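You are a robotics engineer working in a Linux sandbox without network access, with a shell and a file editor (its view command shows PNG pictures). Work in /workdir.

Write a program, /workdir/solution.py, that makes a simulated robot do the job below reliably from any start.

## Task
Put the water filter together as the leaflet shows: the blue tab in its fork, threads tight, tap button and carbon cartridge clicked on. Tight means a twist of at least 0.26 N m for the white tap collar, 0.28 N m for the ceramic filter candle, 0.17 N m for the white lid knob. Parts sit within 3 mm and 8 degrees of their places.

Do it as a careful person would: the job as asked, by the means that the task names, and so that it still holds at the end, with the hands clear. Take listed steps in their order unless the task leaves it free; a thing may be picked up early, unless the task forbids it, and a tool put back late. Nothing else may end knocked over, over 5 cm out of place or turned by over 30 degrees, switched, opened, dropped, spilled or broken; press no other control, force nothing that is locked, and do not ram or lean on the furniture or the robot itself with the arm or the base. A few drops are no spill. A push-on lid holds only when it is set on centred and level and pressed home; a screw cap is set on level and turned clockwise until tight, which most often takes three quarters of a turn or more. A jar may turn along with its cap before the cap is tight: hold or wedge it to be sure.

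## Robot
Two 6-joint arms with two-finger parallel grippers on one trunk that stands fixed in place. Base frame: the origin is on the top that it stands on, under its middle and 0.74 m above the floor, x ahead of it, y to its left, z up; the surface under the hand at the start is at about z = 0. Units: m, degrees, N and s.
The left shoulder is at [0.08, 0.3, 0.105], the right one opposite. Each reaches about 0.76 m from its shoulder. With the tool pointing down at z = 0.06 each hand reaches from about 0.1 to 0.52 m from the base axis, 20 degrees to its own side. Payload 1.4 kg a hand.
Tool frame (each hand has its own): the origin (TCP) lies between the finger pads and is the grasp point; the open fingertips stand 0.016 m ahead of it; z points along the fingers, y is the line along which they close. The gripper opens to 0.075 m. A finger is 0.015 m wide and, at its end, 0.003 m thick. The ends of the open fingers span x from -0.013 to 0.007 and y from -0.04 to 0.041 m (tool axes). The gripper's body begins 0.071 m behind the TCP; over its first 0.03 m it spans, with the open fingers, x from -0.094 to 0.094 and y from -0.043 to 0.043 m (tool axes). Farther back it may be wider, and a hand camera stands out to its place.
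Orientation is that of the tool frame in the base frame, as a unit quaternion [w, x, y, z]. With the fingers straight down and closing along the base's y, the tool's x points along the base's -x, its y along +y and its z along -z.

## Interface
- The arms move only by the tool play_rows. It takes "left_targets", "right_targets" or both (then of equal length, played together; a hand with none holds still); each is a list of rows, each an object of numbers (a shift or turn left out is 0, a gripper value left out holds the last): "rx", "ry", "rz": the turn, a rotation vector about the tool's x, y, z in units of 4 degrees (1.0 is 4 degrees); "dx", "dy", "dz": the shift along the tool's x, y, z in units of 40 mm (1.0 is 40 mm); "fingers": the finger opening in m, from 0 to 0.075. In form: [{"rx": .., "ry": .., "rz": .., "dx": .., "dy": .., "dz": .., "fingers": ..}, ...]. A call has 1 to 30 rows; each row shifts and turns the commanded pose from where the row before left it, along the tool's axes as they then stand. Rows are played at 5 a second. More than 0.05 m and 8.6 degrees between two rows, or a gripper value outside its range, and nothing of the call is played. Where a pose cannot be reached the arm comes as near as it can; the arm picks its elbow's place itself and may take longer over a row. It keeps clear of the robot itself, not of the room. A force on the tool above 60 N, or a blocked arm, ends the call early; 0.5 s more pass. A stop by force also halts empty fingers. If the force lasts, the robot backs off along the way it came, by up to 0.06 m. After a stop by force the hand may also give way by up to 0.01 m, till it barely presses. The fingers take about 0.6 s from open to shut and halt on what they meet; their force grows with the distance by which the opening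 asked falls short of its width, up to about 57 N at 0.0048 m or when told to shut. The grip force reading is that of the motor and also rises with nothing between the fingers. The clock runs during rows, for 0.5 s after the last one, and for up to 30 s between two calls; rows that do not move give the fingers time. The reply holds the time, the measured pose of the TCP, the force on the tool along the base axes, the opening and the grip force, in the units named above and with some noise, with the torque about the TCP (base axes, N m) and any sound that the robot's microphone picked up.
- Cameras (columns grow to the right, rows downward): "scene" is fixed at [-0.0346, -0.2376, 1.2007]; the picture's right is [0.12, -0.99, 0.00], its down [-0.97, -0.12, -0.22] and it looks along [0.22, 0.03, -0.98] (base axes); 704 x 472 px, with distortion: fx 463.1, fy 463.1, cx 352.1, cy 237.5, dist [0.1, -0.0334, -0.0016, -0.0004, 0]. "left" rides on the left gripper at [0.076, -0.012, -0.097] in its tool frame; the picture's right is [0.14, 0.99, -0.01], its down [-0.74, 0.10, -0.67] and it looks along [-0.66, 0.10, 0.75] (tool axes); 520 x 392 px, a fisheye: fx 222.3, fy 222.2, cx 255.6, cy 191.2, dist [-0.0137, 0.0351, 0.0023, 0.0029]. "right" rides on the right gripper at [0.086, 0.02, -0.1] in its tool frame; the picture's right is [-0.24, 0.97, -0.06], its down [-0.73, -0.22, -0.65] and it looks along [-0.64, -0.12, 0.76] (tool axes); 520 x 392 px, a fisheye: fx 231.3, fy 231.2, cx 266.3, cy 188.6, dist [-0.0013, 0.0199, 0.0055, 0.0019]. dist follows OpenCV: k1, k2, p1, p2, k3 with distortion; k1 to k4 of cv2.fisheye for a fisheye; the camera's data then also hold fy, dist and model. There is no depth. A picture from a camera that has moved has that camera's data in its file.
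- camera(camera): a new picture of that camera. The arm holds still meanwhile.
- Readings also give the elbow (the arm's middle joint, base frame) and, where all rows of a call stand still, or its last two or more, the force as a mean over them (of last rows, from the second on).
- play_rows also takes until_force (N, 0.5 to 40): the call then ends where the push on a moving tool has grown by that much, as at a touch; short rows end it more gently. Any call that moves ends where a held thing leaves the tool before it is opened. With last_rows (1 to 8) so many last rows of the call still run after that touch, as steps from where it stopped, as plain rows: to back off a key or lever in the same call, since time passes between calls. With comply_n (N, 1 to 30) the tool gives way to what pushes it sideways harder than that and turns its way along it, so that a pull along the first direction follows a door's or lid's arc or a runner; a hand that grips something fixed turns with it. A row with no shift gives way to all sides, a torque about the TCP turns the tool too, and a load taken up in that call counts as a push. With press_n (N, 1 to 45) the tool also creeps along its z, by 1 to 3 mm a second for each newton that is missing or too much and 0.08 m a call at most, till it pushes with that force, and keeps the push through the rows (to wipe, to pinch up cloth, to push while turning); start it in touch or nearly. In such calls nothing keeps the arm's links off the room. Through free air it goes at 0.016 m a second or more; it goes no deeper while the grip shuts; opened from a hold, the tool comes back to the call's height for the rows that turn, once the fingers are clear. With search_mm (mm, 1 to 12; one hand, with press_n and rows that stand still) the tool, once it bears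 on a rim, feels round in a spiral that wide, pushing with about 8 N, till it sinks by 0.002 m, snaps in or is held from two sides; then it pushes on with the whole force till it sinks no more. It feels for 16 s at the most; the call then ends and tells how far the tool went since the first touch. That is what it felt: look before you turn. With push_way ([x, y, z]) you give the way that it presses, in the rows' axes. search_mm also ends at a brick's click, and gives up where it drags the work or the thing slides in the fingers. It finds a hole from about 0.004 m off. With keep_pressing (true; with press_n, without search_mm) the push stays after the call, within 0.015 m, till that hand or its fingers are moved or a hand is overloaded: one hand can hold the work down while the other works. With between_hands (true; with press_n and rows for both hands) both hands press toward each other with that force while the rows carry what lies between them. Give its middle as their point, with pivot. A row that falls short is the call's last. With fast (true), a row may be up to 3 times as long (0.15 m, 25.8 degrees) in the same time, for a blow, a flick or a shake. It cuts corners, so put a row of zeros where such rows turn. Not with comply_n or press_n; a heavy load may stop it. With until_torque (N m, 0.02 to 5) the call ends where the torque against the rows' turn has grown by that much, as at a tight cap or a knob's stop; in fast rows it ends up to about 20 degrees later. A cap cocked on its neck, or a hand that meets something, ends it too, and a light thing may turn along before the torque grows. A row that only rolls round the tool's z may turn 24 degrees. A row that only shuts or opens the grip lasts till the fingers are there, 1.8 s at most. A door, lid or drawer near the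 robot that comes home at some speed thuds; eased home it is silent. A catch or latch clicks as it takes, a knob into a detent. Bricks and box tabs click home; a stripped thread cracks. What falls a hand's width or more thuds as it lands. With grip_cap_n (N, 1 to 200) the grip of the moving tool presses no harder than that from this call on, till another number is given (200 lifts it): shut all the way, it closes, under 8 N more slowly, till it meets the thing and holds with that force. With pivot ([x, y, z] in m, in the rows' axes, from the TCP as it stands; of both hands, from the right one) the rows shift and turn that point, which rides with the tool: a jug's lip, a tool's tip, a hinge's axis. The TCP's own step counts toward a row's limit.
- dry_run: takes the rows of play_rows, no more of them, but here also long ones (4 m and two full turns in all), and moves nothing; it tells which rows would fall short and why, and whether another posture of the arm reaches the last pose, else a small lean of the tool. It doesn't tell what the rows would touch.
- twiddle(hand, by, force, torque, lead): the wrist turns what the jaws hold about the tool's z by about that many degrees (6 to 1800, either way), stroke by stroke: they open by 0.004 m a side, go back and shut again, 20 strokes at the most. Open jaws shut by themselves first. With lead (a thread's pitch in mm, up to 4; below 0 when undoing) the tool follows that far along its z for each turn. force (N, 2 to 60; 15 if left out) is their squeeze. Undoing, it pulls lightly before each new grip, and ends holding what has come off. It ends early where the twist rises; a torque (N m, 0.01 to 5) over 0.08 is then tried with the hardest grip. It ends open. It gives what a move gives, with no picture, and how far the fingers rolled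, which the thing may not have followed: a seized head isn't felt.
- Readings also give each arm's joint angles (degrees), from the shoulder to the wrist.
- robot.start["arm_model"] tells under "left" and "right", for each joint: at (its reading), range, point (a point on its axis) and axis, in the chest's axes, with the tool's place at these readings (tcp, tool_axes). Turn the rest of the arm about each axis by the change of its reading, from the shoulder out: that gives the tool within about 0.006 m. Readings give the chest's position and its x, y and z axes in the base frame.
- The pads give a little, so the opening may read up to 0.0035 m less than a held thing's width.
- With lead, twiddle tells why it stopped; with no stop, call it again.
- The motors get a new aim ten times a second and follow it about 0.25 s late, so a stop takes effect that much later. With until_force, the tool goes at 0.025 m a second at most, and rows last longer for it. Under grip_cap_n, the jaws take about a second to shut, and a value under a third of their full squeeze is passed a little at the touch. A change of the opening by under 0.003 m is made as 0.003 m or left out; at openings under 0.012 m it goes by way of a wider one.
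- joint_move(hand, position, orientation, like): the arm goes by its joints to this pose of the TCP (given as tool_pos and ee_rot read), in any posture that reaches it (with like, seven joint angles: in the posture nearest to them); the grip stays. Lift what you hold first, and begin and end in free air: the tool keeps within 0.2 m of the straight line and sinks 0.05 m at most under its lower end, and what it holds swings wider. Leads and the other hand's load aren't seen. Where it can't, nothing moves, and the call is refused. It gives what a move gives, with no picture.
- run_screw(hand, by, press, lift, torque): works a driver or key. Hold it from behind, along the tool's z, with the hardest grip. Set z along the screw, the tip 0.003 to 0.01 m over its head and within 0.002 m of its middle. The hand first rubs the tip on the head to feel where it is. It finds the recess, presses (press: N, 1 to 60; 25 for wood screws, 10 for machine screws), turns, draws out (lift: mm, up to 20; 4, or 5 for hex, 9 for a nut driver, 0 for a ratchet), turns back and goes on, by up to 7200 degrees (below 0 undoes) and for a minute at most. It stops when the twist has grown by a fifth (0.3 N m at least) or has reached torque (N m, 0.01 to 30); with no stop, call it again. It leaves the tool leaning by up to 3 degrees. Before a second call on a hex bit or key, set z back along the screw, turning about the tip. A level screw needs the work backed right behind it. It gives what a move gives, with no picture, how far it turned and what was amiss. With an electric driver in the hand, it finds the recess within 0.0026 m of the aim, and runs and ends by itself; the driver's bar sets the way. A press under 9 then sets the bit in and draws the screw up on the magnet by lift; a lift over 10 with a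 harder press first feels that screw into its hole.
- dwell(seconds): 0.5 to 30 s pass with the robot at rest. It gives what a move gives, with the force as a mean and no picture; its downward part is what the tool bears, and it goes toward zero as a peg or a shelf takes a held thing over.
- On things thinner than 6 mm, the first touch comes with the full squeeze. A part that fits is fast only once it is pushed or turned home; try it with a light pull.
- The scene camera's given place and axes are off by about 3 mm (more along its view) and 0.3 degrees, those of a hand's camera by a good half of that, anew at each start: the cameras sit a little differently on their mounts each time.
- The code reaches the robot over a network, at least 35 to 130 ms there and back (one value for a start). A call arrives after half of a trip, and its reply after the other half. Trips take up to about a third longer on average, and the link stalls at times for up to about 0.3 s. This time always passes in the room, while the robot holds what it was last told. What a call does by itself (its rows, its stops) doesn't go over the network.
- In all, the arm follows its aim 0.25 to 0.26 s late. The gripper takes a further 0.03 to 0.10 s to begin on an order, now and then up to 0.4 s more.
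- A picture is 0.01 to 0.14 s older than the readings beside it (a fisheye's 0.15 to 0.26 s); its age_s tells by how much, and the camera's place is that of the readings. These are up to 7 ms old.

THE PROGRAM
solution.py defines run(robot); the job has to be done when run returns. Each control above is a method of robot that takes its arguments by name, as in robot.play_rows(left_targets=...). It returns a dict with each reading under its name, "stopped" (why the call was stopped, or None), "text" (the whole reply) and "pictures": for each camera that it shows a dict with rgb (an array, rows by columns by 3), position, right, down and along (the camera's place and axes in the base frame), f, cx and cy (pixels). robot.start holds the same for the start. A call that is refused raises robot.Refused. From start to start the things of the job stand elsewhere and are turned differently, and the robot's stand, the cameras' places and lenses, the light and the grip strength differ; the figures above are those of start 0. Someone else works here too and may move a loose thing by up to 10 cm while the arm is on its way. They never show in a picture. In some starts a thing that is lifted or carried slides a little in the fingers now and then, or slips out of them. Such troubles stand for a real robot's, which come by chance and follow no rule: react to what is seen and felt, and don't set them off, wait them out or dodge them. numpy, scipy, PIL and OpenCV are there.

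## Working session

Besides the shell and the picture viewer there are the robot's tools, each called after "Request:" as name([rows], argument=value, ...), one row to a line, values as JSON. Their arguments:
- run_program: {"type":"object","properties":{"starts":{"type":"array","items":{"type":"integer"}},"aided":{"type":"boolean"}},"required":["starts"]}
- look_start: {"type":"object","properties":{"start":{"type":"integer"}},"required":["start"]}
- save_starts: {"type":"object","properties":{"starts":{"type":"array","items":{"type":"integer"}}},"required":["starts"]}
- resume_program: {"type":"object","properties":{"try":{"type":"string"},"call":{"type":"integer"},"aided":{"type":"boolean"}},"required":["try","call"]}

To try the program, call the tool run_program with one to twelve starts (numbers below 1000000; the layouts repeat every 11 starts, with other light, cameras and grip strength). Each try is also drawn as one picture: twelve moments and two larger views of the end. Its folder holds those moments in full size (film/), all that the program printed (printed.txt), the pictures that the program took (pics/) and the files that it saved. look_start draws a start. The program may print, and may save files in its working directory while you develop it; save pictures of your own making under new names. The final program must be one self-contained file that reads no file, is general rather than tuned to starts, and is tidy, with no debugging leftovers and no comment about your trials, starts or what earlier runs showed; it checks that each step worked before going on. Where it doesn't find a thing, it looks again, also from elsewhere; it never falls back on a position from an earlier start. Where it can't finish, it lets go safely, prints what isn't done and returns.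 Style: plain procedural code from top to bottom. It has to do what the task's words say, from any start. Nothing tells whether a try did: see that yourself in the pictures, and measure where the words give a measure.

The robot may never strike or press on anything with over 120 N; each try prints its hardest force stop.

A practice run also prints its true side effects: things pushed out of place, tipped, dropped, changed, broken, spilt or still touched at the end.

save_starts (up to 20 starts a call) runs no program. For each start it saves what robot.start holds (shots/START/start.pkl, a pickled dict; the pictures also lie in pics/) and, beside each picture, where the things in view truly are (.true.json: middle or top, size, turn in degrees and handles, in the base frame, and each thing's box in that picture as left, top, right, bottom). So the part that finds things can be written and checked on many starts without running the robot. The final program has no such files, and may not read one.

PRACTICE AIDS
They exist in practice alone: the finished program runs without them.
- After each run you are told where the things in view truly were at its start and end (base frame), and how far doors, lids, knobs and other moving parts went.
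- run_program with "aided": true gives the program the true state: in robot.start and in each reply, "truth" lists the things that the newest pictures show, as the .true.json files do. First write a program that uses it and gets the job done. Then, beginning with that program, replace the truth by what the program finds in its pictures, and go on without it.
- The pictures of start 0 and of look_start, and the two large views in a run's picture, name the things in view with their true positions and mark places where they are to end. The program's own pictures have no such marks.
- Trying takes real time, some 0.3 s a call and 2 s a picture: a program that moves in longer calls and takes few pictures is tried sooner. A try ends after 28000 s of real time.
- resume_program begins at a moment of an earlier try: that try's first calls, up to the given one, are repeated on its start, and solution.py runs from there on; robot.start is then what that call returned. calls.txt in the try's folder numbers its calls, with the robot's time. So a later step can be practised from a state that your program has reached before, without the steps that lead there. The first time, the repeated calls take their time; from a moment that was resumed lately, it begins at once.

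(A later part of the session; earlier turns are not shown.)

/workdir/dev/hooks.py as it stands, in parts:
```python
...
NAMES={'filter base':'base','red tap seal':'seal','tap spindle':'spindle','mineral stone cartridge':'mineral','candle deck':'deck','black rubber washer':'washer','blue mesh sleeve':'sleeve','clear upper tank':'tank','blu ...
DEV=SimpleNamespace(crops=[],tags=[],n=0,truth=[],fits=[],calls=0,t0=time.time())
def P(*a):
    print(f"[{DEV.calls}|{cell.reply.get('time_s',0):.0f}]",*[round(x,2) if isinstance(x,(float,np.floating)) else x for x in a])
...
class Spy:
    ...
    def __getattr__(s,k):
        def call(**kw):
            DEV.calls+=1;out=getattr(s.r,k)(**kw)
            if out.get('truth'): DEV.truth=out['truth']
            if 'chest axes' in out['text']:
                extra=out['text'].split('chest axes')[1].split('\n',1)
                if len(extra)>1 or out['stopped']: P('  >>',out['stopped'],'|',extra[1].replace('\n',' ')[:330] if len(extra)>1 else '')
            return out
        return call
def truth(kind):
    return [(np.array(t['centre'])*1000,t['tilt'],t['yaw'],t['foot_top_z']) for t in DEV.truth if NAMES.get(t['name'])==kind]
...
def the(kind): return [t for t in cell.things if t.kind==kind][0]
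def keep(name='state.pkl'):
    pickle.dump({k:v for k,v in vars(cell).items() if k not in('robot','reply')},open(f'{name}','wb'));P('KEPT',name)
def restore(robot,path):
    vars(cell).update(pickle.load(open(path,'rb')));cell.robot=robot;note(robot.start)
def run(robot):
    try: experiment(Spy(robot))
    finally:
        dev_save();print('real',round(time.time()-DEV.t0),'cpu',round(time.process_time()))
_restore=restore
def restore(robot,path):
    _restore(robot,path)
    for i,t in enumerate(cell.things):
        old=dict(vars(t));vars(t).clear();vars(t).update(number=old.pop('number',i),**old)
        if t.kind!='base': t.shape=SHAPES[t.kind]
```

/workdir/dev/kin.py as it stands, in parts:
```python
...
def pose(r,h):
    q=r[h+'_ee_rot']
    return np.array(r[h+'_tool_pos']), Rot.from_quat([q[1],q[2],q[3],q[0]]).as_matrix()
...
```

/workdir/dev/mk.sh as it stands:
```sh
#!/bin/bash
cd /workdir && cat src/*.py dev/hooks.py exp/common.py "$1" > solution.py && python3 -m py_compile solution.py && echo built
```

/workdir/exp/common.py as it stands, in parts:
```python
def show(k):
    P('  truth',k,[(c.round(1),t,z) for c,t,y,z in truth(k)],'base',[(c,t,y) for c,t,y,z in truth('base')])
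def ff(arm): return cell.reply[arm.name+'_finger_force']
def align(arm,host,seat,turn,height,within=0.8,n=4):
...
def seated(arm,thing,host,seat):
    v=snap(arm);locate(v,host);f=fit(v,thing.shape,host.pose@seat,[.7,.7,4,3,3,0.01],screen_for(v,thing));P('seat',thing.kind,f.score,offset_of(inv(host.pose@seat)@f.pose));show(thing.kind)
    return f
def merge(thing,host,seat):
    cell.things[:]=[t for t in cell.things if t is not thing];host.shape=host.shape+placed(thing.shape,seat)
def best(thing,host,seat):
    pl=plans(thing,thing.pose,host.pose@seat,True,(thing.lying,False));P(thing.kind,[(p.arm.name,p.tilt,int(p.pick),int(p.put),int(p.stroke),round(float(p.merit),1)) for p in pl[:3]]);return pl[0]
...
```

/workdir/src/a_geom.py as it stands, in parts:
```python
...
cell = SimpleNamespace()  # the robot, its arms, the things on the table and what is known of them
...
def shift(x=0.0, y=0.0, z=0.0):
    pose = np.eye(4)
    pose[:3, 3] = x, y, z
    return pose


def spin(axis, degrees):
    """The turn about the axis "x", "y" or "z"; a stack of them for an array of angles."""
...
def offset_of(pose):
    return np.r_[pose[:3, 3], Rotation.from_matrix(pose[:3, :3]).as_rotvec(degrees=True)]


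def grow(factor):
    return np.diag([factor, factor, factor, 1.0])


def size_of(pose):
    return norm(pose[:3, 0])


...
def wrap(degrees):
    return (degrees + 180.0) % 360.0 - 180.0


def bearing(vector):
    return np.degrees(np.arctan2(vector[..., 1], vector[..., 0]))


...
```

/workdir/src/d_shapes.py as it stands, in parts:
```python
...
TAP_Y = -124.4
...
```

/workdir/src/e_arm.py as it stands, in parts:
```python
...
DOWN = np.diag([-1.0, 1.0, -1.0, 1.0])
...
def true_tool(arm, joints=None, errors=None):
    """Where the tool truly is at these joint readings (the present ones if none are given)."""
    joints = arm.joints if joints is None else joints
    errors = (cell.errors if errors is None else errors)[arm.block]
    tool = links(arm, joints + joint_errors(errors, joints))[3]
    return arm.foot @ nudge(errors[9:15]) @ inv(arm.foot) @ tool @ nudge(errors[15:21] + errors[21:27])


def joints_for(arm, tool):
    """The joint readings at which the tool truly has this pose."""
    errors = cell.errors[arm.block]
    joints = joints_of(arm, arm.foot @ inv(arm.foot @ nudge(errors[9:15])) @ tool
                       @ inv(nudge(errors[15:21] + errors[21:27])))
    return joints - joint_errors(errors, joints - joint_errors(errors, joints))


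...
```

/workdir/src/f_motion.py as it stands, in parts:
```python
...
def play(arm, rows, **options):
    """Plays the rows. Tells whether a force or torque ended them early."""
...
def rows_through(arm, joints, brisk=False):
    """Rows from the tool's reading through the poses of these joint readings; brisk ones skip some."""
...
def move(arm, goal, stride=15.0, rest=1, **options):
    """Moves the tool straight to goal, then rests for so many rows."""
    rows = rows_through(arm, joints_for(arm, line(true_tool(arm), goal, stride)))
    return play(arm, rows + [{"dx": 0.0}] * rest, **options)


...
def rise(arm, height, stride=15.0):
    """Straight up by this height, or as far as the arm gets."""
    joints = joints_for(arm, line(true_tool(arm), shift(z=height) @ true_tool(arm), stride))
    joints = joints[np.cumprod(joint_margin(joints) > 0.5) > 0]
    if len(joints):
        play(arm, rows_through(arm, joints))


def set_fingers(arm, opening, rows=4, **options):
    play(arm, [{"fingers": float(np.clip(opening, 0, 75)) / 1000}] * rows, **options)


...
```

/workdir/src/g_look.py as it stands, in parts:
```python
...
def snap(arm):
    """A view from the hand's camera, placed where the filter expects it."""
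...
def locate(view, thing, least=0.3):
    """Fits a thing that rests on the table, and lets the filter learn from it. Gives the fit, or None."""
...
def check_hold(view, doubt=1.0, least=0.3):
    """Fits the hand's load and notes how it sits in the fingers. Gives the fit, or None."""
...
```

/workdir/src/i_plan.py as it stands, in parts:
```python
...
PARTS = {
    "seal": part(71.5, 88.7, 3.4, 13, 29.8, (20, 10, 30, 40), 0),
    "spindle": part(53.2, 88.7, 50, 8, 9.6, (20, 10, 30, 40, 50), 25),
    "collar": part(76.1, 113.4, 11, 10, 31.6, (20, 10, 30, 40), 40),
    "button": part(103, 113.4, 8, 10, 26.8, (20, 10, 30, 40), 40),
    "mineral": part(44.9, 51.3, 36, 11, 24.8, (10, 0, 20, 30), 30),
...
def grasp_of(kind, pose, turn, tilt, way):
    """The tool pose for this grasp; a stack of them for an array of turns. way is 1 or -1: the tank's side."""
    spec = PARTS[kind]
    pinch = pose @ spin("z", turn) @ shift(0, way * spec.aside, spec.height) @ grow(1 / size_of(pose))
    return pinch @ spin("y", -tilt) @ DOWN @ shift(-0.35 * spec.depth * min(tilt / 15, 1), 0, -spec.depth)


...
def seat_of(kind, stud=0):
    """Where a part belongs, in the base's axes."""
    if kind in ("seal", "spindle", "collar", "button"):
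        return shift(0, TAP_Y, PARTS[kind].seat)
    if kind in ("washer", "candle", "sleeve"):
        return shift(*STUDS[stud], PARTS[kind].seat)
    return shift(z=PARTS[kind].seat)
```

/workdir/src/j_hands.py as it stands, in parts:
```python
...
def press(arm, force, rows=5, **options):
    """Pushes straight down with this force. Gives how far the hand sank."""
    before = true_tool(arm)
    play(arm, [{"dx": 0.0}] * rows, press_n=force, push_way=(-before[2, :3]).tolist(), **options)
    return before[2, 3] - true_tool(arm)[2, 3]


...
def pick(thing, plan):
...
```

View /workdir/runs/013_start6/fits00.jpg

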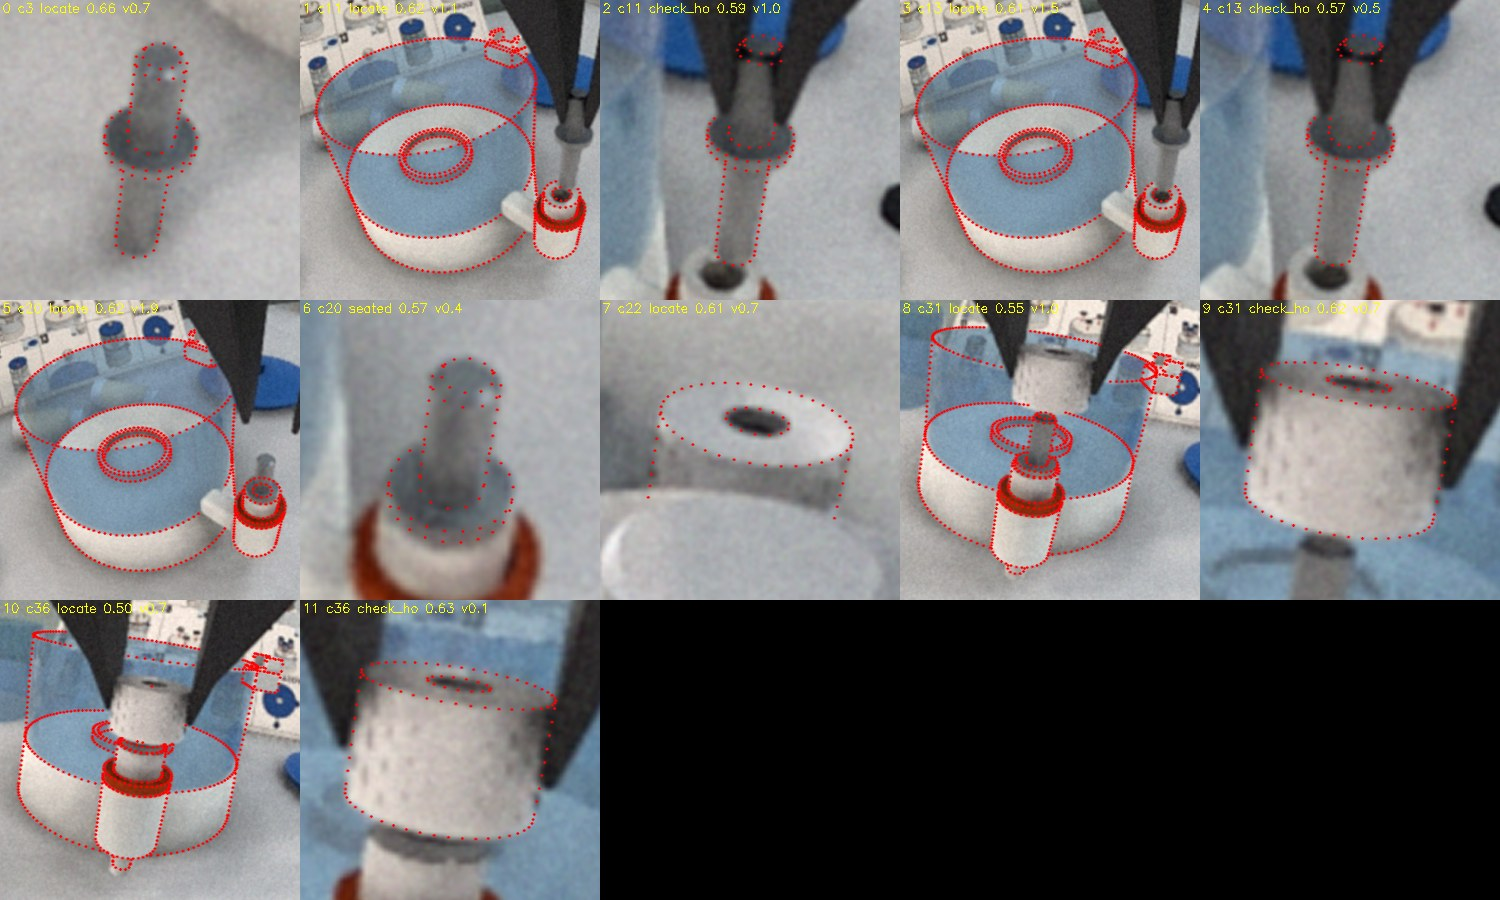

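```bash
cd /workdir; python3 - <<'EOF'
import re
s=open('dev/hooks.py').read()
s=s.replace("""if len(extra)>1 or out['stopped']: P('  >>',out['stopped'],'|',extra[1].replace('\\n',' ')[:330] if len(extra)>1 else '')""",
"""if len(extra)>1 or out['stopped']: P('  >>',(extra[1].replace('\\n',' ') if len(extra)>1 else out['stopped']).replace("; the commanded pose now lies on the row's line, as far along as the tool got",'')[:330])""")
open('dev/hooks.py','w').write(s)
EOF
cat > exp/e6.py <<'EOF'
def experiment(robot):
    restore(robot,'/workdir/runs/013_start6/collar_on.pkl');base=the('base');arm=cell.arms[0];thing=arm.load;plan=cell.plan;kind='collar';seat=seat_of(kind)
    def z(): return (true_tool(arm)@thing.hold)[:3,3]-(base.pose@seat)[:3,3]
    for k in range(5):
        press(arm,4,4);P(z(),arm.force)
    v=snap(arm);locate(v,base);check_hold(v);show(kind);P(offset_of(inv(base.pose@seat)@true_tool(arm)@thing.hold))
    keep('collar_on.pkl')
    print(cell.reply['text'])
    for k in range(6):
        part=true_tool(arm)@thing.hold;c=shift(*part[:3,3])
        poses=np.array([c@spin('z',-a)@inv(c)@true_tool(arm) for a in (6,12)])
        rows=rows_through(arm,joints_for(arm,poses))
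        play(arm,rows,press_n=6,push_way=(-true_tool(arm)[2,:3]).tolist())
        P(z(),arm.force,arm.torque*100)
    snap(arm);P([(c,t,y) for c,t,y,z in truth('collar')])
EOF
dev/mk.sh exp/e6.py
```

```text
built
```

Request:
resume_program(try="013_start6", call=108, aided=true)

```text
start 6: the program ran to its end; ended at 211 s after 13 calls; force stops 0; side effects: filter collar is still touched; picture: runs/014_start6/film.png
truly, at the start (base frame, m): filter base middle [0.341, -0.016, 0.061], turned -78.0 degrees; red tap seal middle [0.172, -0.004, 0.001], turned -61.0 degrees; tap spindle middle [0.271, 0.136, 0.028], turned -157.0 degrees; mineral stone cartridge middle [0.338, 0.214, 0.018], turned -98.0 degrees; candle deck middle [0.508, 0.499, 0.021], turned -87.0 degrees; black rubber washer middle [0.202, 0.152, 0.001], turned -155.0 degrees; blue mesh sleeve middle [0.308, 0.333, 0.032], turned -130.0 degrees; black rubber washer middle [0.263, -0.179, 0.001], turned 176.0 degrees; blue mesh sleeve middle [0.369, -0.424, 0.032], turned 19.0 degrees; black rubber washer middle [0.207, -0.149, 0.001], turned -65.0 degrees; blue mesh sleeve middle [0.205, -0.398, 0.032], turned 137.0 degrees; clear upper tank middle [0.486, 0.231, 0.055], turned 175.0 degrees; blue filter lid middle [0.454, -0.236, 0.022], turned -30.0 degrees; white tap collar middle [0.354, 0.283, 0.009], turned -110.0 degrees; blue tap button middle [0.152, 0.076, 0.008], turned -144.0 degrees; black carbon cartridge middle [0.146, 0.404, 0.013], turned -171.0 degrees
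truly, at the end (base frame, m): filter base middle [0.342, -0.015, 0.061], turned -78.0 degrees; red tap seal middle [0.246, -0.029, 0.073], turned -109.0 degrees; tap spindle middle [0.247, -0.029, 0.081], turned -179.0 degrees; mineral stone cartridge middle [0.338, 0.214, 0.018], turned -98.0 degrees; candle deck middle [0.508, 0.499, 0.021], turned -87.0 degrees; blue mesh sleeve middle [0.308, 0.333, 0.032], turned -130.0 degrees; black rubber washer middle [0.263, -0.179, 0.001], turned 176.0 degrees; blue mesh sleeve middle [0.369, -0.424, 0.032], turned 19.0 degrees; black rubber washer middle [0.207, -0.149, 0.001], turned -65.0 degrees; blue mesh sleeve middle [0.205, -0.398, 0.032], turned 137.0 degrees; clear upper tank middle [0.486, 0.231, 0.055], turned 175.0 degrees; blue filter lid middle [0.454, -0.236, 0.022], turned -30.0 degrees; white tap collar middle [0.247, -0.028, 0.09], turned 110.0 degrees; blue tap button middle [0.152, 0.076, 0.008], turned -144.0 degrees; ceramic filter candle middle [0.501, -0.052, 0.017], turned -142.0 degrees; ceramic filter candle middle [0.5, 0.055, 0.017], turned -113.0 degrees
[1|198] [ 0.4 -0.1 33. ] [ 0.4 -2.2  0.9]
[2|200] [ 0.1 -0.3 25.1] [-0.2 -1.6  0.6]
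[3|201] [ 0.6  0.3 18.5] [-0.4 -1.7  3.2]
[4|203] [ 0.6  0.3 18.2] [-1.6 -1.7  6.4]
[5|204] [ 0.6  0.2 18.2] [-2.  -0.8  5.6]
[6|204]   truth collar [(array([248., -29., 103.]), 1, [0.093, 0.113])] base [(array([341., -15.,  61.]), 0, -78.0)]
[6|204] [ 0.1  0.6 19.3  0.2 -1.1 80. ]
[6|204] KEPT collar_on.pkl
time_s: 204.1
left_tool_pos: [0.2444, -0.0303, 0.1189]
left_ee_rot: [0.341, 0.008, 0.94, 0.014]
left_contact_force: [-1.3, -1.0, 7.2]
left_mean force: [-2.02, -0.85, 5.56]
left_wrist_torque: [0.01, -0.02, 0.0]
left_opening: 0.0295
left_finger_force: 36.8
left_joint angles: [71.5, 14.1, 0.0, 92.9, 59.6, 127.9, 66.0]
left_elbow: [0.087, 0.22, 0.361]
right_tool_pos: [0.2317, -0.5391, 0.2696]
right_ee_rot: [0.317, 0.423, 0.833, -0.166]
right_contact_force: [-1.0, -0.2, 0.3]
right_mean force: [-0.35, -0.14, 0.08]
right_wrist_torque: [-0.01, -0.01, 0.05]
right_opening: 0.045
right_finger_force: 0.1
right_joint angles: [-54.1, -16.7, 0.0, 92.0, 62.7, 90.3, -0.3]
right_elbow: [0.0269, -0.2549, 0.3579]
left joints allow a turn about the tool's z of: [190.0, -50.0]
chest position: [0.0, 0.0001, 0.1049]
chest axes: [[1.0, 0.0, 0.0001], [0.0, 1.0, 0.0], [-0.0001, 0.0, 1.0]]
[7|206] [-0.   0.2 14.2] [0.1 2.2 0. ] [ 5. -1.  4.]
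[8|207] [ 0.1 -0.3 11.6] [-1.4 -1.1  4.7] [9. 2. 5.]
[9|208] [-1.1  1.3  7. ] [-0.3 -2.8  1. ] [13.  8.  4.]
[10|209] [-0.6  1.4  6.2] [-5.7  5.1  9.7] [ 17. -12.   4.]
[11|210] [-0.9  1.3  6. ] [-6.   3.9  4.8] [ 15. -26.   8.]
[12|211] [-0.9  1.1  5.8] [-5.   5.5  7.6] [  9. -29.   2.]
[13|211] [(array([247., -28.,  90.]), 0, 110.0)]
real 57 cpu 1
```

```bash
cd /workdir; cat >> exp/common.py <<'EOF'
def turn_rows(arm,centre,by,step=8.0):
    c=shift(*centre);n=int(abs(by)/step)+1
    return rows_through(arm,joints_for(arm,c@spin('z',np.arange(1,n+1)*by/n)@inv(c)@true_tool(arm)))
def down(arm): return (-true_tool(arm)[2,:3]).tolist()
def azim(arm): return bearing(true_tool(arm)[:3,1])
def sounds(): return [l for l in cell.reply['text'].split('\n') if 'sound' in l or 'hear' in l or 'click' in l or 'crack' in l]
EOF
cat > exp/e7.py <<'EOF'
def experiment(robot):
    restore(robot,'/workdir/runs/014_start6/collar_on.pkl');base=the('base');arm=cell.arms[0];thing=arm.load;plan=cell.plan;kind='collar';seat=seat_of(kind)
    def z(): return (true_tool(arm)@thing.hold)[:3,3]-(base.pose@seat)[:3,3]
    def yaw(): snap(arm);P([(c,t,y) for c,t,y,z in truth('collar')+truth('base')])
    top=z()[2]
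    for k in range(14):
        set_fingers(arm,arm.opening+9,3);arm.load=None
        g=lambda t: grasp_of(kind,shift(z=top)@base.pose@seat,t,20,1)
        if k==0: move(arm,g(plan.put-70))
        play(arm,rows_through(arm,joints_for(arm,np.array([g(t) for t in np.linspace(-40 if k else plan.put-70,80,16)]))))
        locate(snap(arm),base);move(arm,g(80))
        thing.hold=inv(true_tool(arm))@shift(z=top)@base.pose@seat
        set_fingers(arm,0,5,grip_cap_n=57);arm.load=thing;a0=azim(arm)
        st=play(arm,turn_rows(arm,(base.pose@seat)[:3,3],-120),press_n=5,push_way=down(arm),until_torque=0.15)
        top=z()[2];P('stroke',wrap(azim(arm)-a0),z(),arm.force,arm.torque*100,ff(arm));yaw()
        if st: break
    keep('tight.pkl')
    for k in range(14):
        play(arm,turn_rows(arm,(base.pose@seat)[:3,3],-4)+[{'dx':0}]*2,press_n=8,push_way=down(arm));P(wrap(azim(arm)-a0),z(),arm.force,arm.torque*100,sounds())
        if k%3==2: yaw()
EOF
dev/mk.sh exp/e7.py; tail -1 runs/014_start6/calls.txt
```

```text
built
121 211.2 s camera
```

Request:
resume_program(try="014_start6", call=121, aided=true)

```text
start 6: the program ran to its end; ended at 342 s after 82 calls; force stops 0; side effects: filter seal is still touched; filter collar is still touched; picture: runs/015_start6/film.png
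truly, at the start (base frame, m): filter base middle [0.341, -0.016, 0.061], turned -78.0 degrees; red tap seal middle [0.172, -0.004, 0.001], turned -61.0 degrees; tap spindle middle [0.271, 0.136, 0.028], turned -157.0 degrees; mineral stone cartridge middle [0.338, 0.214, 0.018], turned -98.0 degrees; candle deck middle [0.508, 0.499, 0.021], turned -87.0 degrees; black rubber washer middle [0.202, 0.152, 0.001], turned -155.0 degrees; blue mesh sleeve middle [0.308, 0.333, 0.032], turned -130.0 degrees; black rubber washer middle [0.263, -0.179, 0.001], turned 176.0 degrees; blue mesh sleeve middle [0.369, -0.424, 0.032], turned 19.0 degrees; black rubber washer middle [0.207, -0.149, 0.001], turned -65.0 degrees; blue mesh sleeve middle [0.205, -0.398, 0.032], turned 137.0 degrees; clear upper tank middle [0.486, 0.231, 0.055], turned 175.0 degrees; blue filter lid middle [0.454, -0.236, 0.022], turned -30.0 degrees; white tap collar middle [0.354, 0.283, 0.009], turned -110.0 degrees; blue tap button middle [0.152, 0.076, 0.008], turned -144.0 degrees; black carbon cartridge middle [0.146, 0.404, 0.013], turned -171.0 degrees
truly, at the end (base frame, m): filter base middle [0.346, -0.073, 0.065], turned -121.0 degrees; red tap seal middle [0.267, -0.017, 0.072], turned 146.0 degrees; tap spindle middle [0.267, -0.017, 0.08], turned 138.0 degrees; mineral stone cartridge middle [0.338, 0.214, 0.018], turned -98.0 degrees; candle deck middle [0.508, 0.499, 0.021], turned -87.0 degrees; black rubber washer middle [0.202, 0.152, 0.001], turned -155.0 degrees; blue mesh sleeve middle [0.308, 0.333, 0.032], turned -130.0 degrees; black rubber washer middle [0.263, -0.179, 0.001], turned 176.0 degrees; blue mesh sleeve middle [0.369, -0.424, 0.032], turned 19.0 degrees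; black rubber washer middle [0.207, -0.149, 0.001], turned -65.0 degrees; blue mesh sleeve middle [0.205, -0.398, 0.032], turned 137.0 degrees; clear upper tank middle [0.486, 0.231, 0.055], turned 175.0 degrees; blue filter lid middle [0.454, -0.236, 0.022], turned -30.0 degrees; white tap collar middle [0.266, -0.018, 0.084], turned 163.0 degrees; blue tap button middle [0.152, 0.076, 0.008], turned -144.0 degrees; black carbon cartridge middle [0.146, 0.404, 0.013], turned -171.0 degrees
 (array([341., -15.,  61.]), 0, -78.0)]
[28|262] stroke -119.91 [-1.1 -1.  -0.4] [-0.9  1.4  7.7] [-5. -7.  0.] 56.1
[29|262] [(array([247., -28.,  88.]), 0, -11.0), (array([341., -15.,  61.]), 0, -78.0)]
[35|275] stroke -119.73 [ 0.4 -0.1 -2.2] [-2.4  3.   6.1] [-5. -5.  5.] 56.2
[36|275] [(array([247., -28.,  87.]), 0, -131.0), (array([341., -15.,  61.]), 0, -78.0)]
[42|287] stroke -118.69 [-0.8 -1.4 -3.9] [0.  3.5 4.7] [-20.  39.   9.] 56.2
[43|287] [(array([246., -29.,  86.]), 0, 110.0), (array([341., -16.,  61.]), 0, -78.0)]
[49|300] stroke -119.22 [-0.3  0.1 -5.3] [-0.1  0.4  6. ] [43. 27. -2.] 55.8
[50|300] [(array([246., -28.,  86.]), 0, -9.0), (array([341., -16.,  61.]), 0, -78.0)]
[56|315] stroke -119.56 [-0.4  0.2 -6.5] [ 2.8 -3.3  9.8] [49. 27. -2.] 56.2
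[57|315] [(array([246., -28.,  85.]), 0, -130.0), (array([341., -16.,  61.]), 0, -78.0)]
[63|324]   >> stopped in row 4 (left hand): the torque grew by the amount asked; the commanded pose is now the measured one
[63|325] stroke -14.98 [ 1.1  0.4 -7.1] [-0.2  1.7  0.1] [  4. -11. -10.] 55.7
[64|325] [(array([246., -29.,  85.]), 0, -147.0), (array([341., -16.,  61.]), 0, -78.0)]
[64|325] KEPT tight.pkl
[65|326] -16.6 [ 0.8  1.1 -8.4] [-3.1 -1.2  8.8] [ 52. -23.  31.] []
[66|327] -19.33 [ 0.6  1.3 -8.2] [-1.9 -2.8 11.4] [22. -2. 54.] []
[67|329] -22.86 [ 0.2  2.5 -8. ] [-1.8 -1.1  9.2] [ 31. -18.  61.] []
[68|329] [(array([246., -27.,  85.]), 0, -154.0), (array([341., -18.,  61.]), 0, -80.0)]
[69|330] -26.67 [-0.4  4.4 -7.8] [-2.1  0.5  9.1] [ 17. -31.  62.] []
[70|331] -30.34 [-0.3  5.6 -8. ] [-2.7  3.5  7.2] [-13.   0.  55.] []
[71|332] -35.33 [ 2.   8.3 -8.4] [1.5 4.7 9.3] [-54.  41.  33.] []
[72|332] [(array([250., -20.,  85.]), 1, -166.0), (array([345., -29.,  62.]), 1, -91.0)]
[73|334] -38.8 [ 4.4 10.2 -8.3] [1.1 5.8 8.4] [-49.  40.  38.] []
[74|335] -42.7 [ 6.9 11.5 -8.3] [1.2 7.4 7.9] [-50.  33.  45.] []
[75|336] -46.66 [ 9.5 12.9 -8.7] [2.5 5.8 9.2] [-33.  37.  47.] []
[76|336] [(array([257., -15.,  84.]), 2, -177.0), (array([350., -42.,  64.]), 2, -102.0)]
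[77|338] -49.76 [12.1 13.5 -8.6] [2.6 7.2 9.7] [-62.  26.  55.] []
[78|339] -54.91 [11.7  9.1 -8.8] [2.7 6.  8.1] [-14.  41.  34.] []
[79|340] -58.21 [13.6  9.8 -9.1] [3.9 4.4 8.4] [-27.  48.  36.] []
[80|340] [(array([261., -18.,  84.]), 3, 171.0), (array([347., -62.,  64.]), 3, -114.0)]
[81|341] -62.3 [16.1  9.9 -9.1] [3.4 7.5 9.2] [-28.  38.  41.] []
[82|342] -66.09 [18.6  9.7 -8.5] [4.3 5.8 8.3] [-26.  41.  48.] []
real 285 cpu 5
```

```bash
cd /workdir; head -10 runs/015_start6/printed.txt | cut -c1-200; sed -n 178,188p runs/015_start6/calls.txt
```

```text
[7|225] stroke -119.19 [-1.1  0.6  4. ] [-1.8  1.4  8.5] [34.  9.  7.] 56.4
[8|225] [(array([247., -28.,  90.]), 0, -10.0), (array([341., -15.,  61.]), 0, -78.0)]
[14|238] stroke -119.55 [-0.9  0.   3. ] [ 1.2 -0.1  7.9] [7. 6. 7.] 56.3
[15|238] [(array([247., -28.,  89.]), 0, -131.0), (array([341., -15.,  61.]), 0, -78.0)]
[21|250] stroke -119.23 [-1.1  0.9  1.2] [-1.9  0.9  9. ] [40. 17.  7.] 55.9
[22|250] [(array([247., -28.,  88.]), 0, 109.0), (array([341., -15.,  61.]), 0, -78.0)]
[28|262] stroke -119.91 [-1.1 -1.  -0.4] [-0.9  1.4  7.7] [-5. -7.  0.] 56.1
[29|262] [(array([247., -28.,  88.]), 0, -11.0), (array([341., -15.,  61.]), 0, -78.0)]
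[35|275] stroke -119.73 [ 0.4 -0.1 -2.2] [-2.4  3.   6.1] [-5. -5.  5.] 56.2
[36|275] [(array([247., -28.,  87.]), 0, -131.0), (array([341., -15.,  61.]), 0, -78.0)]
178 315.1 s camera
179 316.5 s play_rows
180 320.3 s play_rows
181 320.4 s camera
182 321.8 s play_rows
183 323.6 s play_rows
184 324.9 s play_rows
185 325.0 s camera
186 326.3 s play_rows
187 327.4 s play_rows
188 328.6 s play_rows
```

View /workdir/runs/015_start6/film.png

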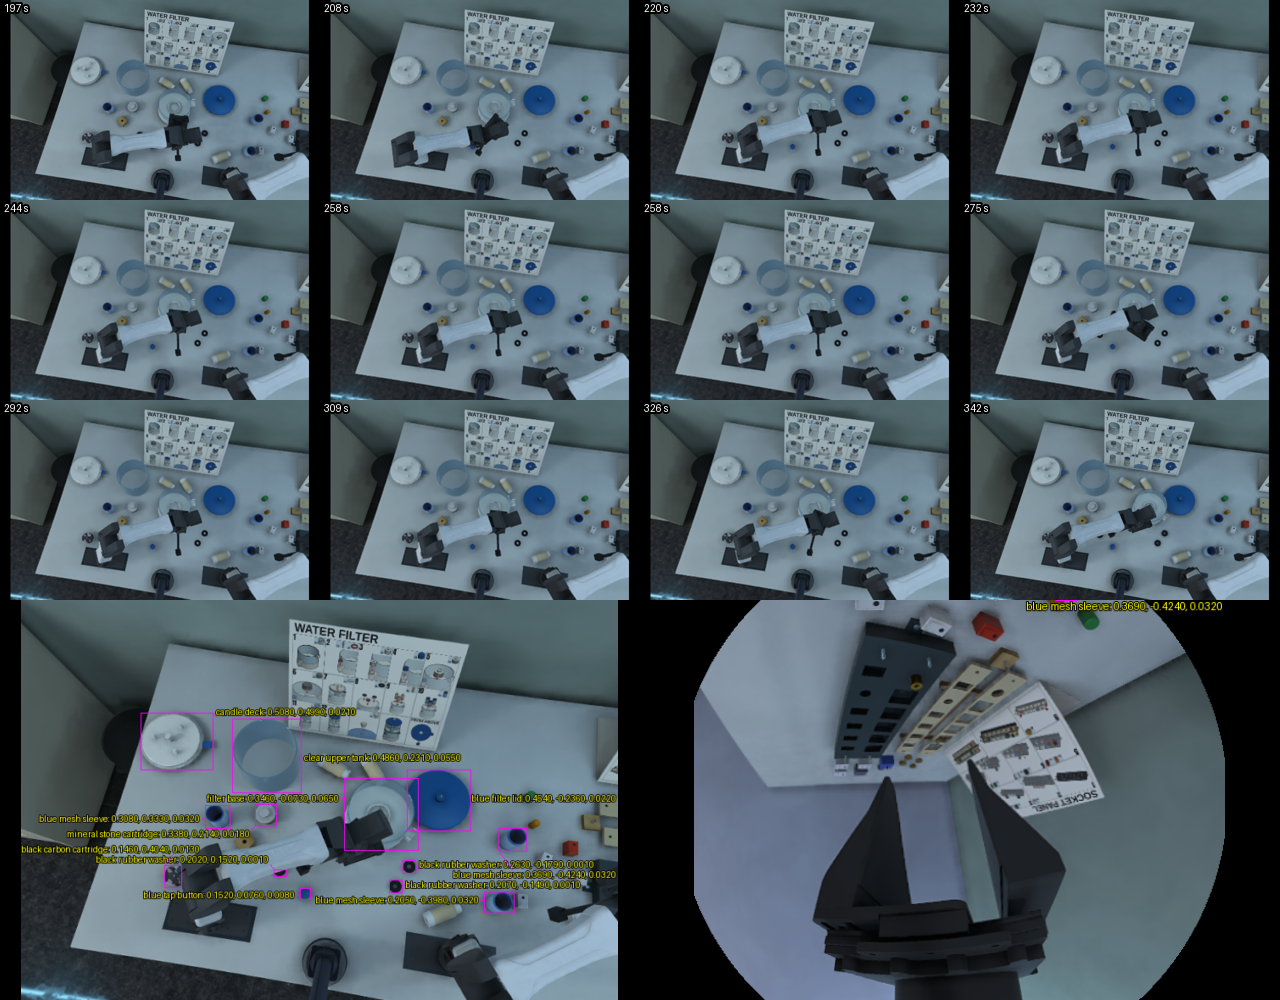

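```bash
cd /workdir; python3 - <<'EOF'
s=open('dev/hooks.py').read()
s=s.replace("DEV.calls+=1;out=getattr(s.r,k)(**kw)","""DEV.calls+=1;t=time.time();t1=cell.reply['time_s'] if hasattr(cell,'reply') else 0;out=getattr(s.r,k)(**kw)
            key=k+('+press' if 'press_n' in kw else '')+('+load' if any(a.load for a in cell.arms) and k!='camera' else '');e=DEV.spent.setdefault(key,[0,0,0]);e[0]+=1;e[1]+=time.time()-t;e[2]+=out.get('time_s',t1)-t1
            if out.get('sound'): P('  SOUND',out['sound'])""")
s=s.replace("calls=0,t0","spent={},calls=0,t0").replace("'cpu',round(time.process_time()))","'cpu',round(time.process_time()),{k:[round(x) for x in e] for k,e in DEV.spent.items()})")
open('dev/hooks.py','w').write(s)
EOF
sed -i 's/"collar": part(76.1,/"collar": part(78.4,/' src/i_plan.py
cat > exp/e8.py <<'EOF'
def experiment(robot):
    restore(robot,'/workdir/runs/015_start6/tight.pkl');base=the('base');arm=cell.arms[0];thing=arm.load;plan=cell.plan;kind='collar';seat=seat_of(kind)
    def yaw(): snap(arm);P([(c,t,y) for c,t,y,z in truth('collar')+truth('base')])
    a0=azim(arm)
    for k in range(5):
        play(arm,turn_rows(arm,(base.pose@seat)[:3,3],-4)+[{'dx':0}]*2);P(wrap(azim(arm)-a0),arm.force,arm.torque*100,sounds())
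        if arm.torque[2]>0.42: break
    set_fingers(arm,arm.opening+12);arm.load=None;rise(arm,35)
    seated(arm,thing,base,seat);merge(thing,base,seat);keep('collar.pkl')
    kind='button'
    thing=the(kind);seat=seat_of(kind);spec=PARTS[kind];plan=best(thing,base,seat);arm=plan.arm
    pick(thing,plan);P('picked',arm.opening,ff(arm),'width',spec.width*size_of(thing.pose))
    goal=align(arm,base,seat,plan.put,spec.rim-spec.seat+6,0.7)
    def z(): return (true_tool(arm)@thing.hold)[:3,3]-(base.pose@seat)[:3,3]
    cell.plan=plan;keep('button_above.pkl')
    for f in (4,4,8,12,16,20,25,30):
        press(arm,f,5);P(f,z(),arm.force,sounds());snap(arm);show(kind)
        if sounds() or truth('base')[0][1]>3: break
    print(cell.reply['text'],cell.reply.keys())
    set_fingers(arm,arm.opening+12);arm.load=None;rise(arm,35)
    seated(arm,thing,base,seat);merge(thing,base,seat);keep('button.pkl')
EOF
dev/mk.sh exp/e8.py
```

```text
built
```

Request:
resume_program(try="015_start6", call=185, aided=true)

```text
start 6: the program ran to its end; ended at 367 s after 42 calls; force stops 0; side effects: none; picture: runs/016_start6/film.png
truly, at the start (base frame, m): filter base middle [0.341, -0.016, 0.061], turned -78.0 degrees; red tap seal middle [0.172, -0.004, 0.001], turned -61.0 degrees; tap spindle middle [0.271, 0.136, 0.028], turned -157.0 degrees; mineral stone cartridge middle [0.338, 0.214, 0.018], turned -98.0 degrees; candle deck middle [0.508, 0.499, 0.021], turned -87.0 degrees; black rubber washer middle [0.202, 0.152, 0.001], turned -155.0 degrees; blue mesh sleeve middle [0.308, 0.333, 0.032], turned -130.0 degrees; black rubber washer middle [0.263, -0.179, 0.001], turned 176.0 degrees; blue mesh sleeve middle [0.369, -0.424, 0.032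], turned 19.0 degrees; black rubber washer middle [0.207, -0.149, 0.001], turned -65.0 degrees; blue mesh sleeve middle [0.205, -0.398, 0.032], turned 137.0 degrees; clear upper tank middle [0.486, 0.231, 0.055], turned 175.0 degrees; blue filter lid middle [0.454, -0.236, 0.022], turned -30.0 degrees; white tap collar middle [0.354, 0.283, 0.009], turned -110.0 degrees; blue tap button middle [0.152, 0.076, 0.008], turned -144.0 degrees; black carbon cartridge middle [0.146, 0.404, 0.013], turned -171.0 degrees
truly, at the end (base frame, m): filter base middle [0.34, -0.015, 0.061], turned -79.0 degrees; red tap seal middle [0.245, -0.027, 0.073], turned -171.0 degrees; mineral stone cartridge middle [0.338, 0.214, 0.018], turned -98.0 degrees; candle deck middle [0.508, 0.499, 0.021], turned -87.0 degrees; black rubber washer middle [0.202, 0.152, 0.001], turned -155.0 degrees; blue mesh sleeve middle [0.308, 0.333, 0.032], turned -130.0 degrees; black rubber washer middle [0.263, -0.179, 0.001], turned 176.0 degrees; blue mesh sleeve middle [0.369, -0.424, 0.032], turned 19.0 degrees; black rubber washer middle [0.207, -0.149, 0.001], turned -65.0 degrees; blue mesh sleeve middle [0.205, -0.398, 0.032], turned 137.0 degrees; clear upper tank middle [0.486, 0.231, 0.055], turned 175.0 degrees; blue filter lid middle [0.454, -0.236, 0.022], turned -30.0 degrees; white tap collar middle [0.245, -0.027, 0.085], turned -151.0 degrees; blue tap button middle [0.246, -0.028, 0.11], turned -135.0 degrees; black carbon cartridge middle [0.146, 0.404, 0.013], turned -171.0 degrees; ceramic filter candle middle [0.501, -0.052, 0.017], turned -142.0 degrees
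 [-0.9  1.6 12.1] []
[31|357]   truth button [(array([246., -28., 110.]), 0, [0.101, 0.119])] base [(array([340., -15.,  61.]), 0, -79.0)]
[32|359] 16 [ 0.7 -0.6 -0.4] [-0.9  1.6 16.4] []
[33|359]   truth button [(array([246., -28., 110.]), 0, [0.101, 0.119])] base [(array([340., -15.,  61.]), 0, -79.0)]
[34|361] 20 [ 1.2 -0.8 -1.1] [-1.7  3.1 19.3] []
[35|361]   truth button [(array([246., -28., 110.]), 0, [0.101, 0.119])] base [(array([340., -15.,  61.]), 0, -79.0)]
[36|363] 25 [ 1.5 -0.9 -4.5] [-2.3  4.  23.3] []
[37|363]   truth button [(array([246., -28., 110.]), 1, [0.101, 0.119])] base [(array([340., -15.,  61.]), 0, -79.0)]
[38|364] 30 [  1.3  -0.3 -10.4] [-3.   5.4 26.1] []
[39|364]   truth button [(array([247., -29., 110.]), 2, [0.101, 0.119])] base [(array([340., -15.,  61.]), 0, -79.0)]
time_s: 364.4
left_tool_pos: [0.2481, -0.0279, 0.1135]
left_ee_rot: [0.161, 0.508, 0.842, -0.087]
left_contact_force: [-3.7, 5.6, 26.9]
left_mean force: [-3.01, 5.38, 26.15]
left_wrist_torque: [0.0, 0.0, -0.01]
left_opening: 0.0254
left_finger_force: 33.8
left_joint angles: [60.5, 13.2, 0.0, 92.5, 53.2, 90.3, -1.7]
left_elbow: [0.1, 0.2301, 0.362]
right_tool_pos: [0.2316, -0.5391, 0.2696]
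right_ee_rot: [0.317, 0.423, 0.833, -0.166]
right_contact_force: [0.9, 0.3, 0.2]
right_mean force: [-0.51, -0.11, 0.32]
right_wrist_torque: [0.04, 0.0, 0.03]
right_opening: 0.045
right_finger_force: 0.1
right_joint angles: [-54.1, -16.6, 0.0, 92.0, 62.7, 90.3, -0.3]
right_elbow: [0.0269, -0.2549, 0.3579]
left joints allow a turn about the tool's z of: [120.0, -120.0]
chest position: [0.0, 0.0001, 0.1049]
chest axes: [[1.0, 0.0, 0.0002], [0.0, 1.0, 0.0], [-0.0002, 0.0, 1.0]] dict_keys(['stopped', 'text', 'time_s', 'left_tool_pos', 'left_ee_rot', 'left_contact_force', 'left_mean force', 'left_wrist_torque', 'left_opening', 'left_finger_force', 'left_joint angles', 'left_elbow', 'right_tool_pos', 'right_ee_rot', 'right_contact_force', 'right_mean force', 'right_wrist_torque', 'right_opening', 'right_finger_force', 'right_joint angles', 'right_elbow', "left joints allow a turn about the tool's z of", 'chest position', 'chest axes', 'truth', 'pictures'])
[42|367] seat button 0.84 [ 0.3  0.4  2.1  0.2 -0.6  0. ]
[42|367]   truth button [(array([246., -28., 110.]), 0, [0.102, 0.119])] base [(array([340., -15.,  61.]), 0, -79.0)]
[42|367] KEPT button.pkl
real 237 cpu 4 {'play_rows+load': [10, 29, 15], 'play_rows': [9, 9, 14], 'camera': [15, 10, 0], 'play_rows+press+load': [8, 29, 14]}
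```

```bash
cd /workdir; grep -v "_pos\|_rot\|joint\|elbow\|chest\|opening\|_force\|torque:" runs/016_start6/printed.txt | cut -c1-250 | head -24
```

```text
[1|326] -1.56 [-0.9 -2.6  4. ] [ 62. -27.  36.] []
[2|327] -3.91 [-1.7 -1.   2.1] [-14. -18.  51.] []
[5|330] seat collar 0.6 [-0.9  0.2 -1.3 -0.1  0.5 -0. ]
[5|330]   truth collar [(array([245., -27.,  85.]), 0, [0.075, 0.095])] base [(array([340., -15.,  61.]), 0, -79.0)]
[5|330] KEPT collar.pkl
[5|330] button [('left', 20, 80, 20, 0, 28.7), ('right', 20, -140, 130, 0, 28.6), ('right', 10, -140, 130, 0, 27.9)]
[14|343] picked 25.4 33.1 width 25.88
[16|345] align 0.59 0.63 hold change [ 0.5 -0.1 -1.2  0.2 -0.6  0. ] err [-0.1 -1.  -1.9] lean 0.59 part [244.1 -26.4 114.1] open 25.4
[16|345]   truth button [(array([246., -29., 122.]), 0, [0.113, 0.131])] base [(array([340., -15.,  61.]), 0, -79.0)]
[18|346] align 0.6 0.67 hold change [ 0.7  0.  -0.8 -0.2  0.7 -0. ] err [ 1.2 -0.5 -1.3] lean 0.79 part [245.2 -26.  114.7] open 25.4
[18|346]   truth button [(array([246., -28., 123.]), 1, [0.114, 0.132])] base [(array([340., -15.,  61.]), 0, -79.0)]
[20|348] align 0.6 0.66 hold change [ 0.7 -0.  -0.4  0.1 -0.1 -0. ] err [0.1 0.9 0.3] lean 0.09 part [243.9 -24.7 116.4] open 25.4
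[20|348]   truth button [(array([245., -26., 125.]), 0, [0.117, 0.134])] base [(array([340., -15.,  61.]), 0, -79.0)]
[22|349] align 0.58 0.66 hold change [ 0.1 -0.  -0.1 -0.3 -0.2 -0. ] err [0.7 0.1 0.7] lean 0.38 part [244.4 -25.7 116.8] open 25.4
[22|349]   truth button [(array([246., -27., 126.]), 0, [0.117, 0.134])] base [(array([340., -15.,  61.]), 0, -79.0)]
[23|351] KEPT button_above.pkl
[24|352] 4 [ 0.3 -0.7  9. ] [ 0.9 -1.5  1.6] []
[25|352]   truth button [(array([246., -28., 118.]), 1, [0.109, 0.126])] base [(array([340., -15.,  61.]), 0, -79.0)]
[26|354] 4 [-0.1 -0.8  7.2] [0.3 0.2 4.3] []
[27|354]   truth button [(array([246., -28., 117.]), 0, [0.108, 0.126])] base [(array([340., -15.,  61.]), 0, -79.0)]
[28|356] 8 [ 1.1 -0.6  0.3] [-0.2  0.2  7.3] []
[29|356]   truth button [(array([246., -28., 110.]), 0, [0.102, 0.119])] base [(array([340., -15.,  61.]), 0, -79.0)]
[30|357] 12 [ 1.  -0.7 -0.2] [-0.9  1.6 12.1] []
[31|357]   truth button [(array([246., -28., 110.]), 0, [0.101, 0.119])] base [(array([340., -15.,  61.]), 0, -79.0)]
```

```bash
cd /workdir; python3 - <<'EOF'
s=open('dev/hooks.py').read()
a=s.index("            if out.get('sound')");b=s.index("            return out")
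s=s[:a]+"""            if out.get('truth'): DEV.truth=out['truth']
            odd=[l for l in out['text'].split('\\n') if l.strip() and not l.startswith(('time_s','left_','right_','left joints','right joints','chest '))]
            odd+=[f'{q}={out[q]}' for q in out if q not in('stopped','text','truth','pictures') and not q.startswith(('time_s','left','right','chest '))]
            if k!='camera' and (odd or out['stopped']): P('  >>',(' | '.join(odd) or out['stopped']).replace("; the commanded pose now lies on the row's line, as far along as the tool got",'')[:330])
"""+s[b:]
open('dev/hooks.py','w').write(s)
EOF
cat > exp/e9.py <<'EOF'
def experiment(robot):
    restore(robot,'/workdir/runs/016_start6/button_above.pkl');base=the('base');arm=cell.arms[0];thing=arm.load;plan=cell.plan;kind='button';seat=seat_of(kind)
    def z(): return (true_tool(arm)@thing.hold)[:3,3]-(base.pose@seat)[:3,3]
    for f in (4,4,5,6,7,8,10):
        press(arm,f,4);P(f,z(),arm.force)
    snap(arm);show(kind)
    for k in range(4):
        move(arm,shift(z=1.5)@true_tool(arm),rest=3);P('pull',z(),arm.force);snap(arm);show(kind)
    press(arm,12,8);P(z(),arm.force)
    set_fingers(arm,arm.opening+12);arm.load=None;rise(arm,35);s=size_of(base.pose)
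    def at(z,tilt=0): return base.pose@shift(0,TAP_Y,z)@grow(1/s)@spin('z',plan.put)@spin('y',-tilt)@DOWN@shift(-0.5,0,-16.5)
    set_fingers(arm,6);move(arm,at(128))
    for f in (10,20,25,30,35,40):
        press(arm,f,5);P(f,true_tool(arm)[:3,3]-at(123)[:3,3],arm.force);snap(arm);show(kind)
        if truth('base')[0][1]>2: break
    rise(arm,35);set_fingers(arm,45)
    seated(arm,thing,base,seat);merge(thing,base,seat@shift(z=2.4));keep('button.pkl')
EOF
dev/mk.sh exp/e9.py; sed -n 207,209p runs/016_start6/calls.txt
```

```text
built
207 349.2 s camera
208 350.6 s play_rows
209 352.1 s play_rows
```

Request:
resume_program(try="016_start6", call=208, aided=true)

```text
start 6: the program crashed; ended at 374 s after 20 calls; force stops 0; side effects: none; picture: runs/017_start6/film.png
truly, at the start (base frame, m): filter base middle [0.341, -0.016, 0.061], turned -78.0 degrees; red tap seal middle [0.172, -0.004, 0.001], turned -61.0 degrees; tap spindle middle [0.271, 0.136, 0.028], turned -157.0 degrees; mineral stone cartridge middle [0.338, 0.214, 0.018], turned -98.0 degrees; candle deck middle [0.508, 0.499, 0.021], turned -87.0 degrees; black rubber washer middle [0.202, 0.152, 0.001], turned -155.0 degrees; blue mesh sleeve middle [0.308, 0.333, 0.032], turned -130.0 degrees; black rubber washer middle [0.263, -0.179, 0.001], turned 176.0 degrees; blue mesh sleeve middle [0.369, -0.424, 0.032], turned 19.0 degrees; black rubber washer middle [0.207, -0.149, 0.001], turned -65.0 degrees; blue mesh sleeve middle [0.205, -0.398, 0.032], turned 137.0 degrees; clear upper tank middle [0.486, 0.231, 0.055], turned 175.0 degrees; blue filter lid middle [0.454, -0.236, 0.022], turned -30.0 degrees; white tap collar middle [0.354, 0.283, 0.009],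 turned -110.0 degrees; blue tap button middle [0.152, 0.076, 0.008], turned -144.0 degrees; black carbon cartridge middle [0.146, 0.404, 0.013], turned -171.0 degrees
truly, at the end (base frame, m): filter base middle [0.34, -0.015, 0.061], turned -79.0 degrees; red tap seal middle [0.245, -0.027, 0.073], turned -171.0 degrees; mineral stone cartridge middle [0.338, 0.214, 0.018], turned -98.0 degrees; candle deck middle [0.508, 0.499, 0.021], turned -87.0 degrees; black rubber washer middle [0.202, 0.152, 0.001], turned -155.0 degrees; blue mesh sleeve middle [0.308, 0.333, 0.032], turned -130.0 degrees; black rubber washer middle [0.263, -0.179, 0.001], turned 176.0 degrees; blue mesh sleeve middle [0.369, -0.424, 0.032], turned 19.0 degrees; black rubber washer middle [0.207, -0.149, 0.001], turned -65.0 degrees; blue mesh sleeve middle [0.205, -0.398, 0.032], turned 137.0 degrees; clear upper tank middle [0.486, 0.231, 0.055], turned 175.0 degrees; blue filter lid middle [0.454, -0.236, 0.022], turned -30.0 degrees; white tap collar middle [0.245, -0.027, 0.085], turned -151.0 degrees; blue tap button middle [0.246, -0.027, 0.11], turned -142.0 degrees; black carbon cartridge middle [0.146, 0.404, 0.013], turned -171.0 degrees; ceramic filter candle middle [0.501, -0.052, 0.017], turned -142.0 degrees
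[1|352] 4 [ 0.2 -1.4  9.8] [ 0.9 -1.1  0.9]
[2|353] 4 [ 0.6 -0.7  8. ] [ 0.9 -1.1  3.7]
[3|355] 5 [ 0.8 -0.7  1.6] [ 0.7 -0.7  2.4]
[4|356] 6 [ 0.9 -0.6  0.9] [ 0.8 -1.   7.3]
[5|358] 7 [ 1.1 -0.4  0.9] [ 0.8 -1.1  7.5]
[6|359] 8 [ 1.1 -0.4  0.6] [ 0.2 -0.   9.3]
[7|360] 10 [ 1.1 -0.4  0.4] [-0.1  0.2 11.2]
[8|360]   truth button [(array([246., -28., 110.]), 0, [0.101, 0.119])] base [(array([340., -15.,  61.]), 0, -79.0)]
[9|362] pull [ 0.8 -1.   0.4] [-1.4  2.9  5.7]
[10|362]   truth button [(array([246., -28., 110.]), 0, [0.102, 0.119])] base [(array([340., -15.,  61.]), 0, -79.0)]
[11|364] pull [ 0.8 -1.   0.8] [-0.9  1.8  3.5]
[12|364]   truth button [(array([246., -28., 110.]), 0, [0.102, 0.119])] base [(array([340., -15.,  61.]), 0, -79.0)]
[13|365] pull [ 0.4 -1.4  1.1] [-1.4  2.3 -0.8]
[14|365]   truth button [(array([246., -28., 110.]), 0, [0.102, 0.119])] base [(array([340., -15.,  61.]), 0, -79.0)]
[15|367] pull [ 0.4 -1.2  1.9] [ 0.1  1.  -0.9]
[16|367]   truth button [(array([246., -28., 111.]), 0, [0.102, 0.12])] base [(array([340., -15.,  61.]), 0, -79.0)]
[17|369] [ 0.8 -0.6 -0.2] [-0.3  0.7 12. ]
real 72 cpu 1 {'play_rows+press+load': [8, 24, 12], 'camera': [5, 3, 0], 'play_rows+load': [5, 11, 8], 'play_rows': [2, 2, 4]}
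Traceback (most recent call last):
  File "solution.py", line 989, in run
    try: experiment(Spy(robot))
         ~~~~~~~~~~^^^^^^^^^^^^
  File "solution.py", line 1043, in experiment
    set_fingers(arm,6);move(arm,at(128))
                       ~~~~^^^^^^^^^^^^^
  File "solution.py", line 612, in move
    rows = rows_through(arm, joints_for(arm, line(true_tool(arm), goal, stride)))
  File "solution.py", line 585, in rows_through
    raise Trouble(f"the {arm.name} arm does not reach there")
<run_path>.Trouble: the left arm does not reach there
```

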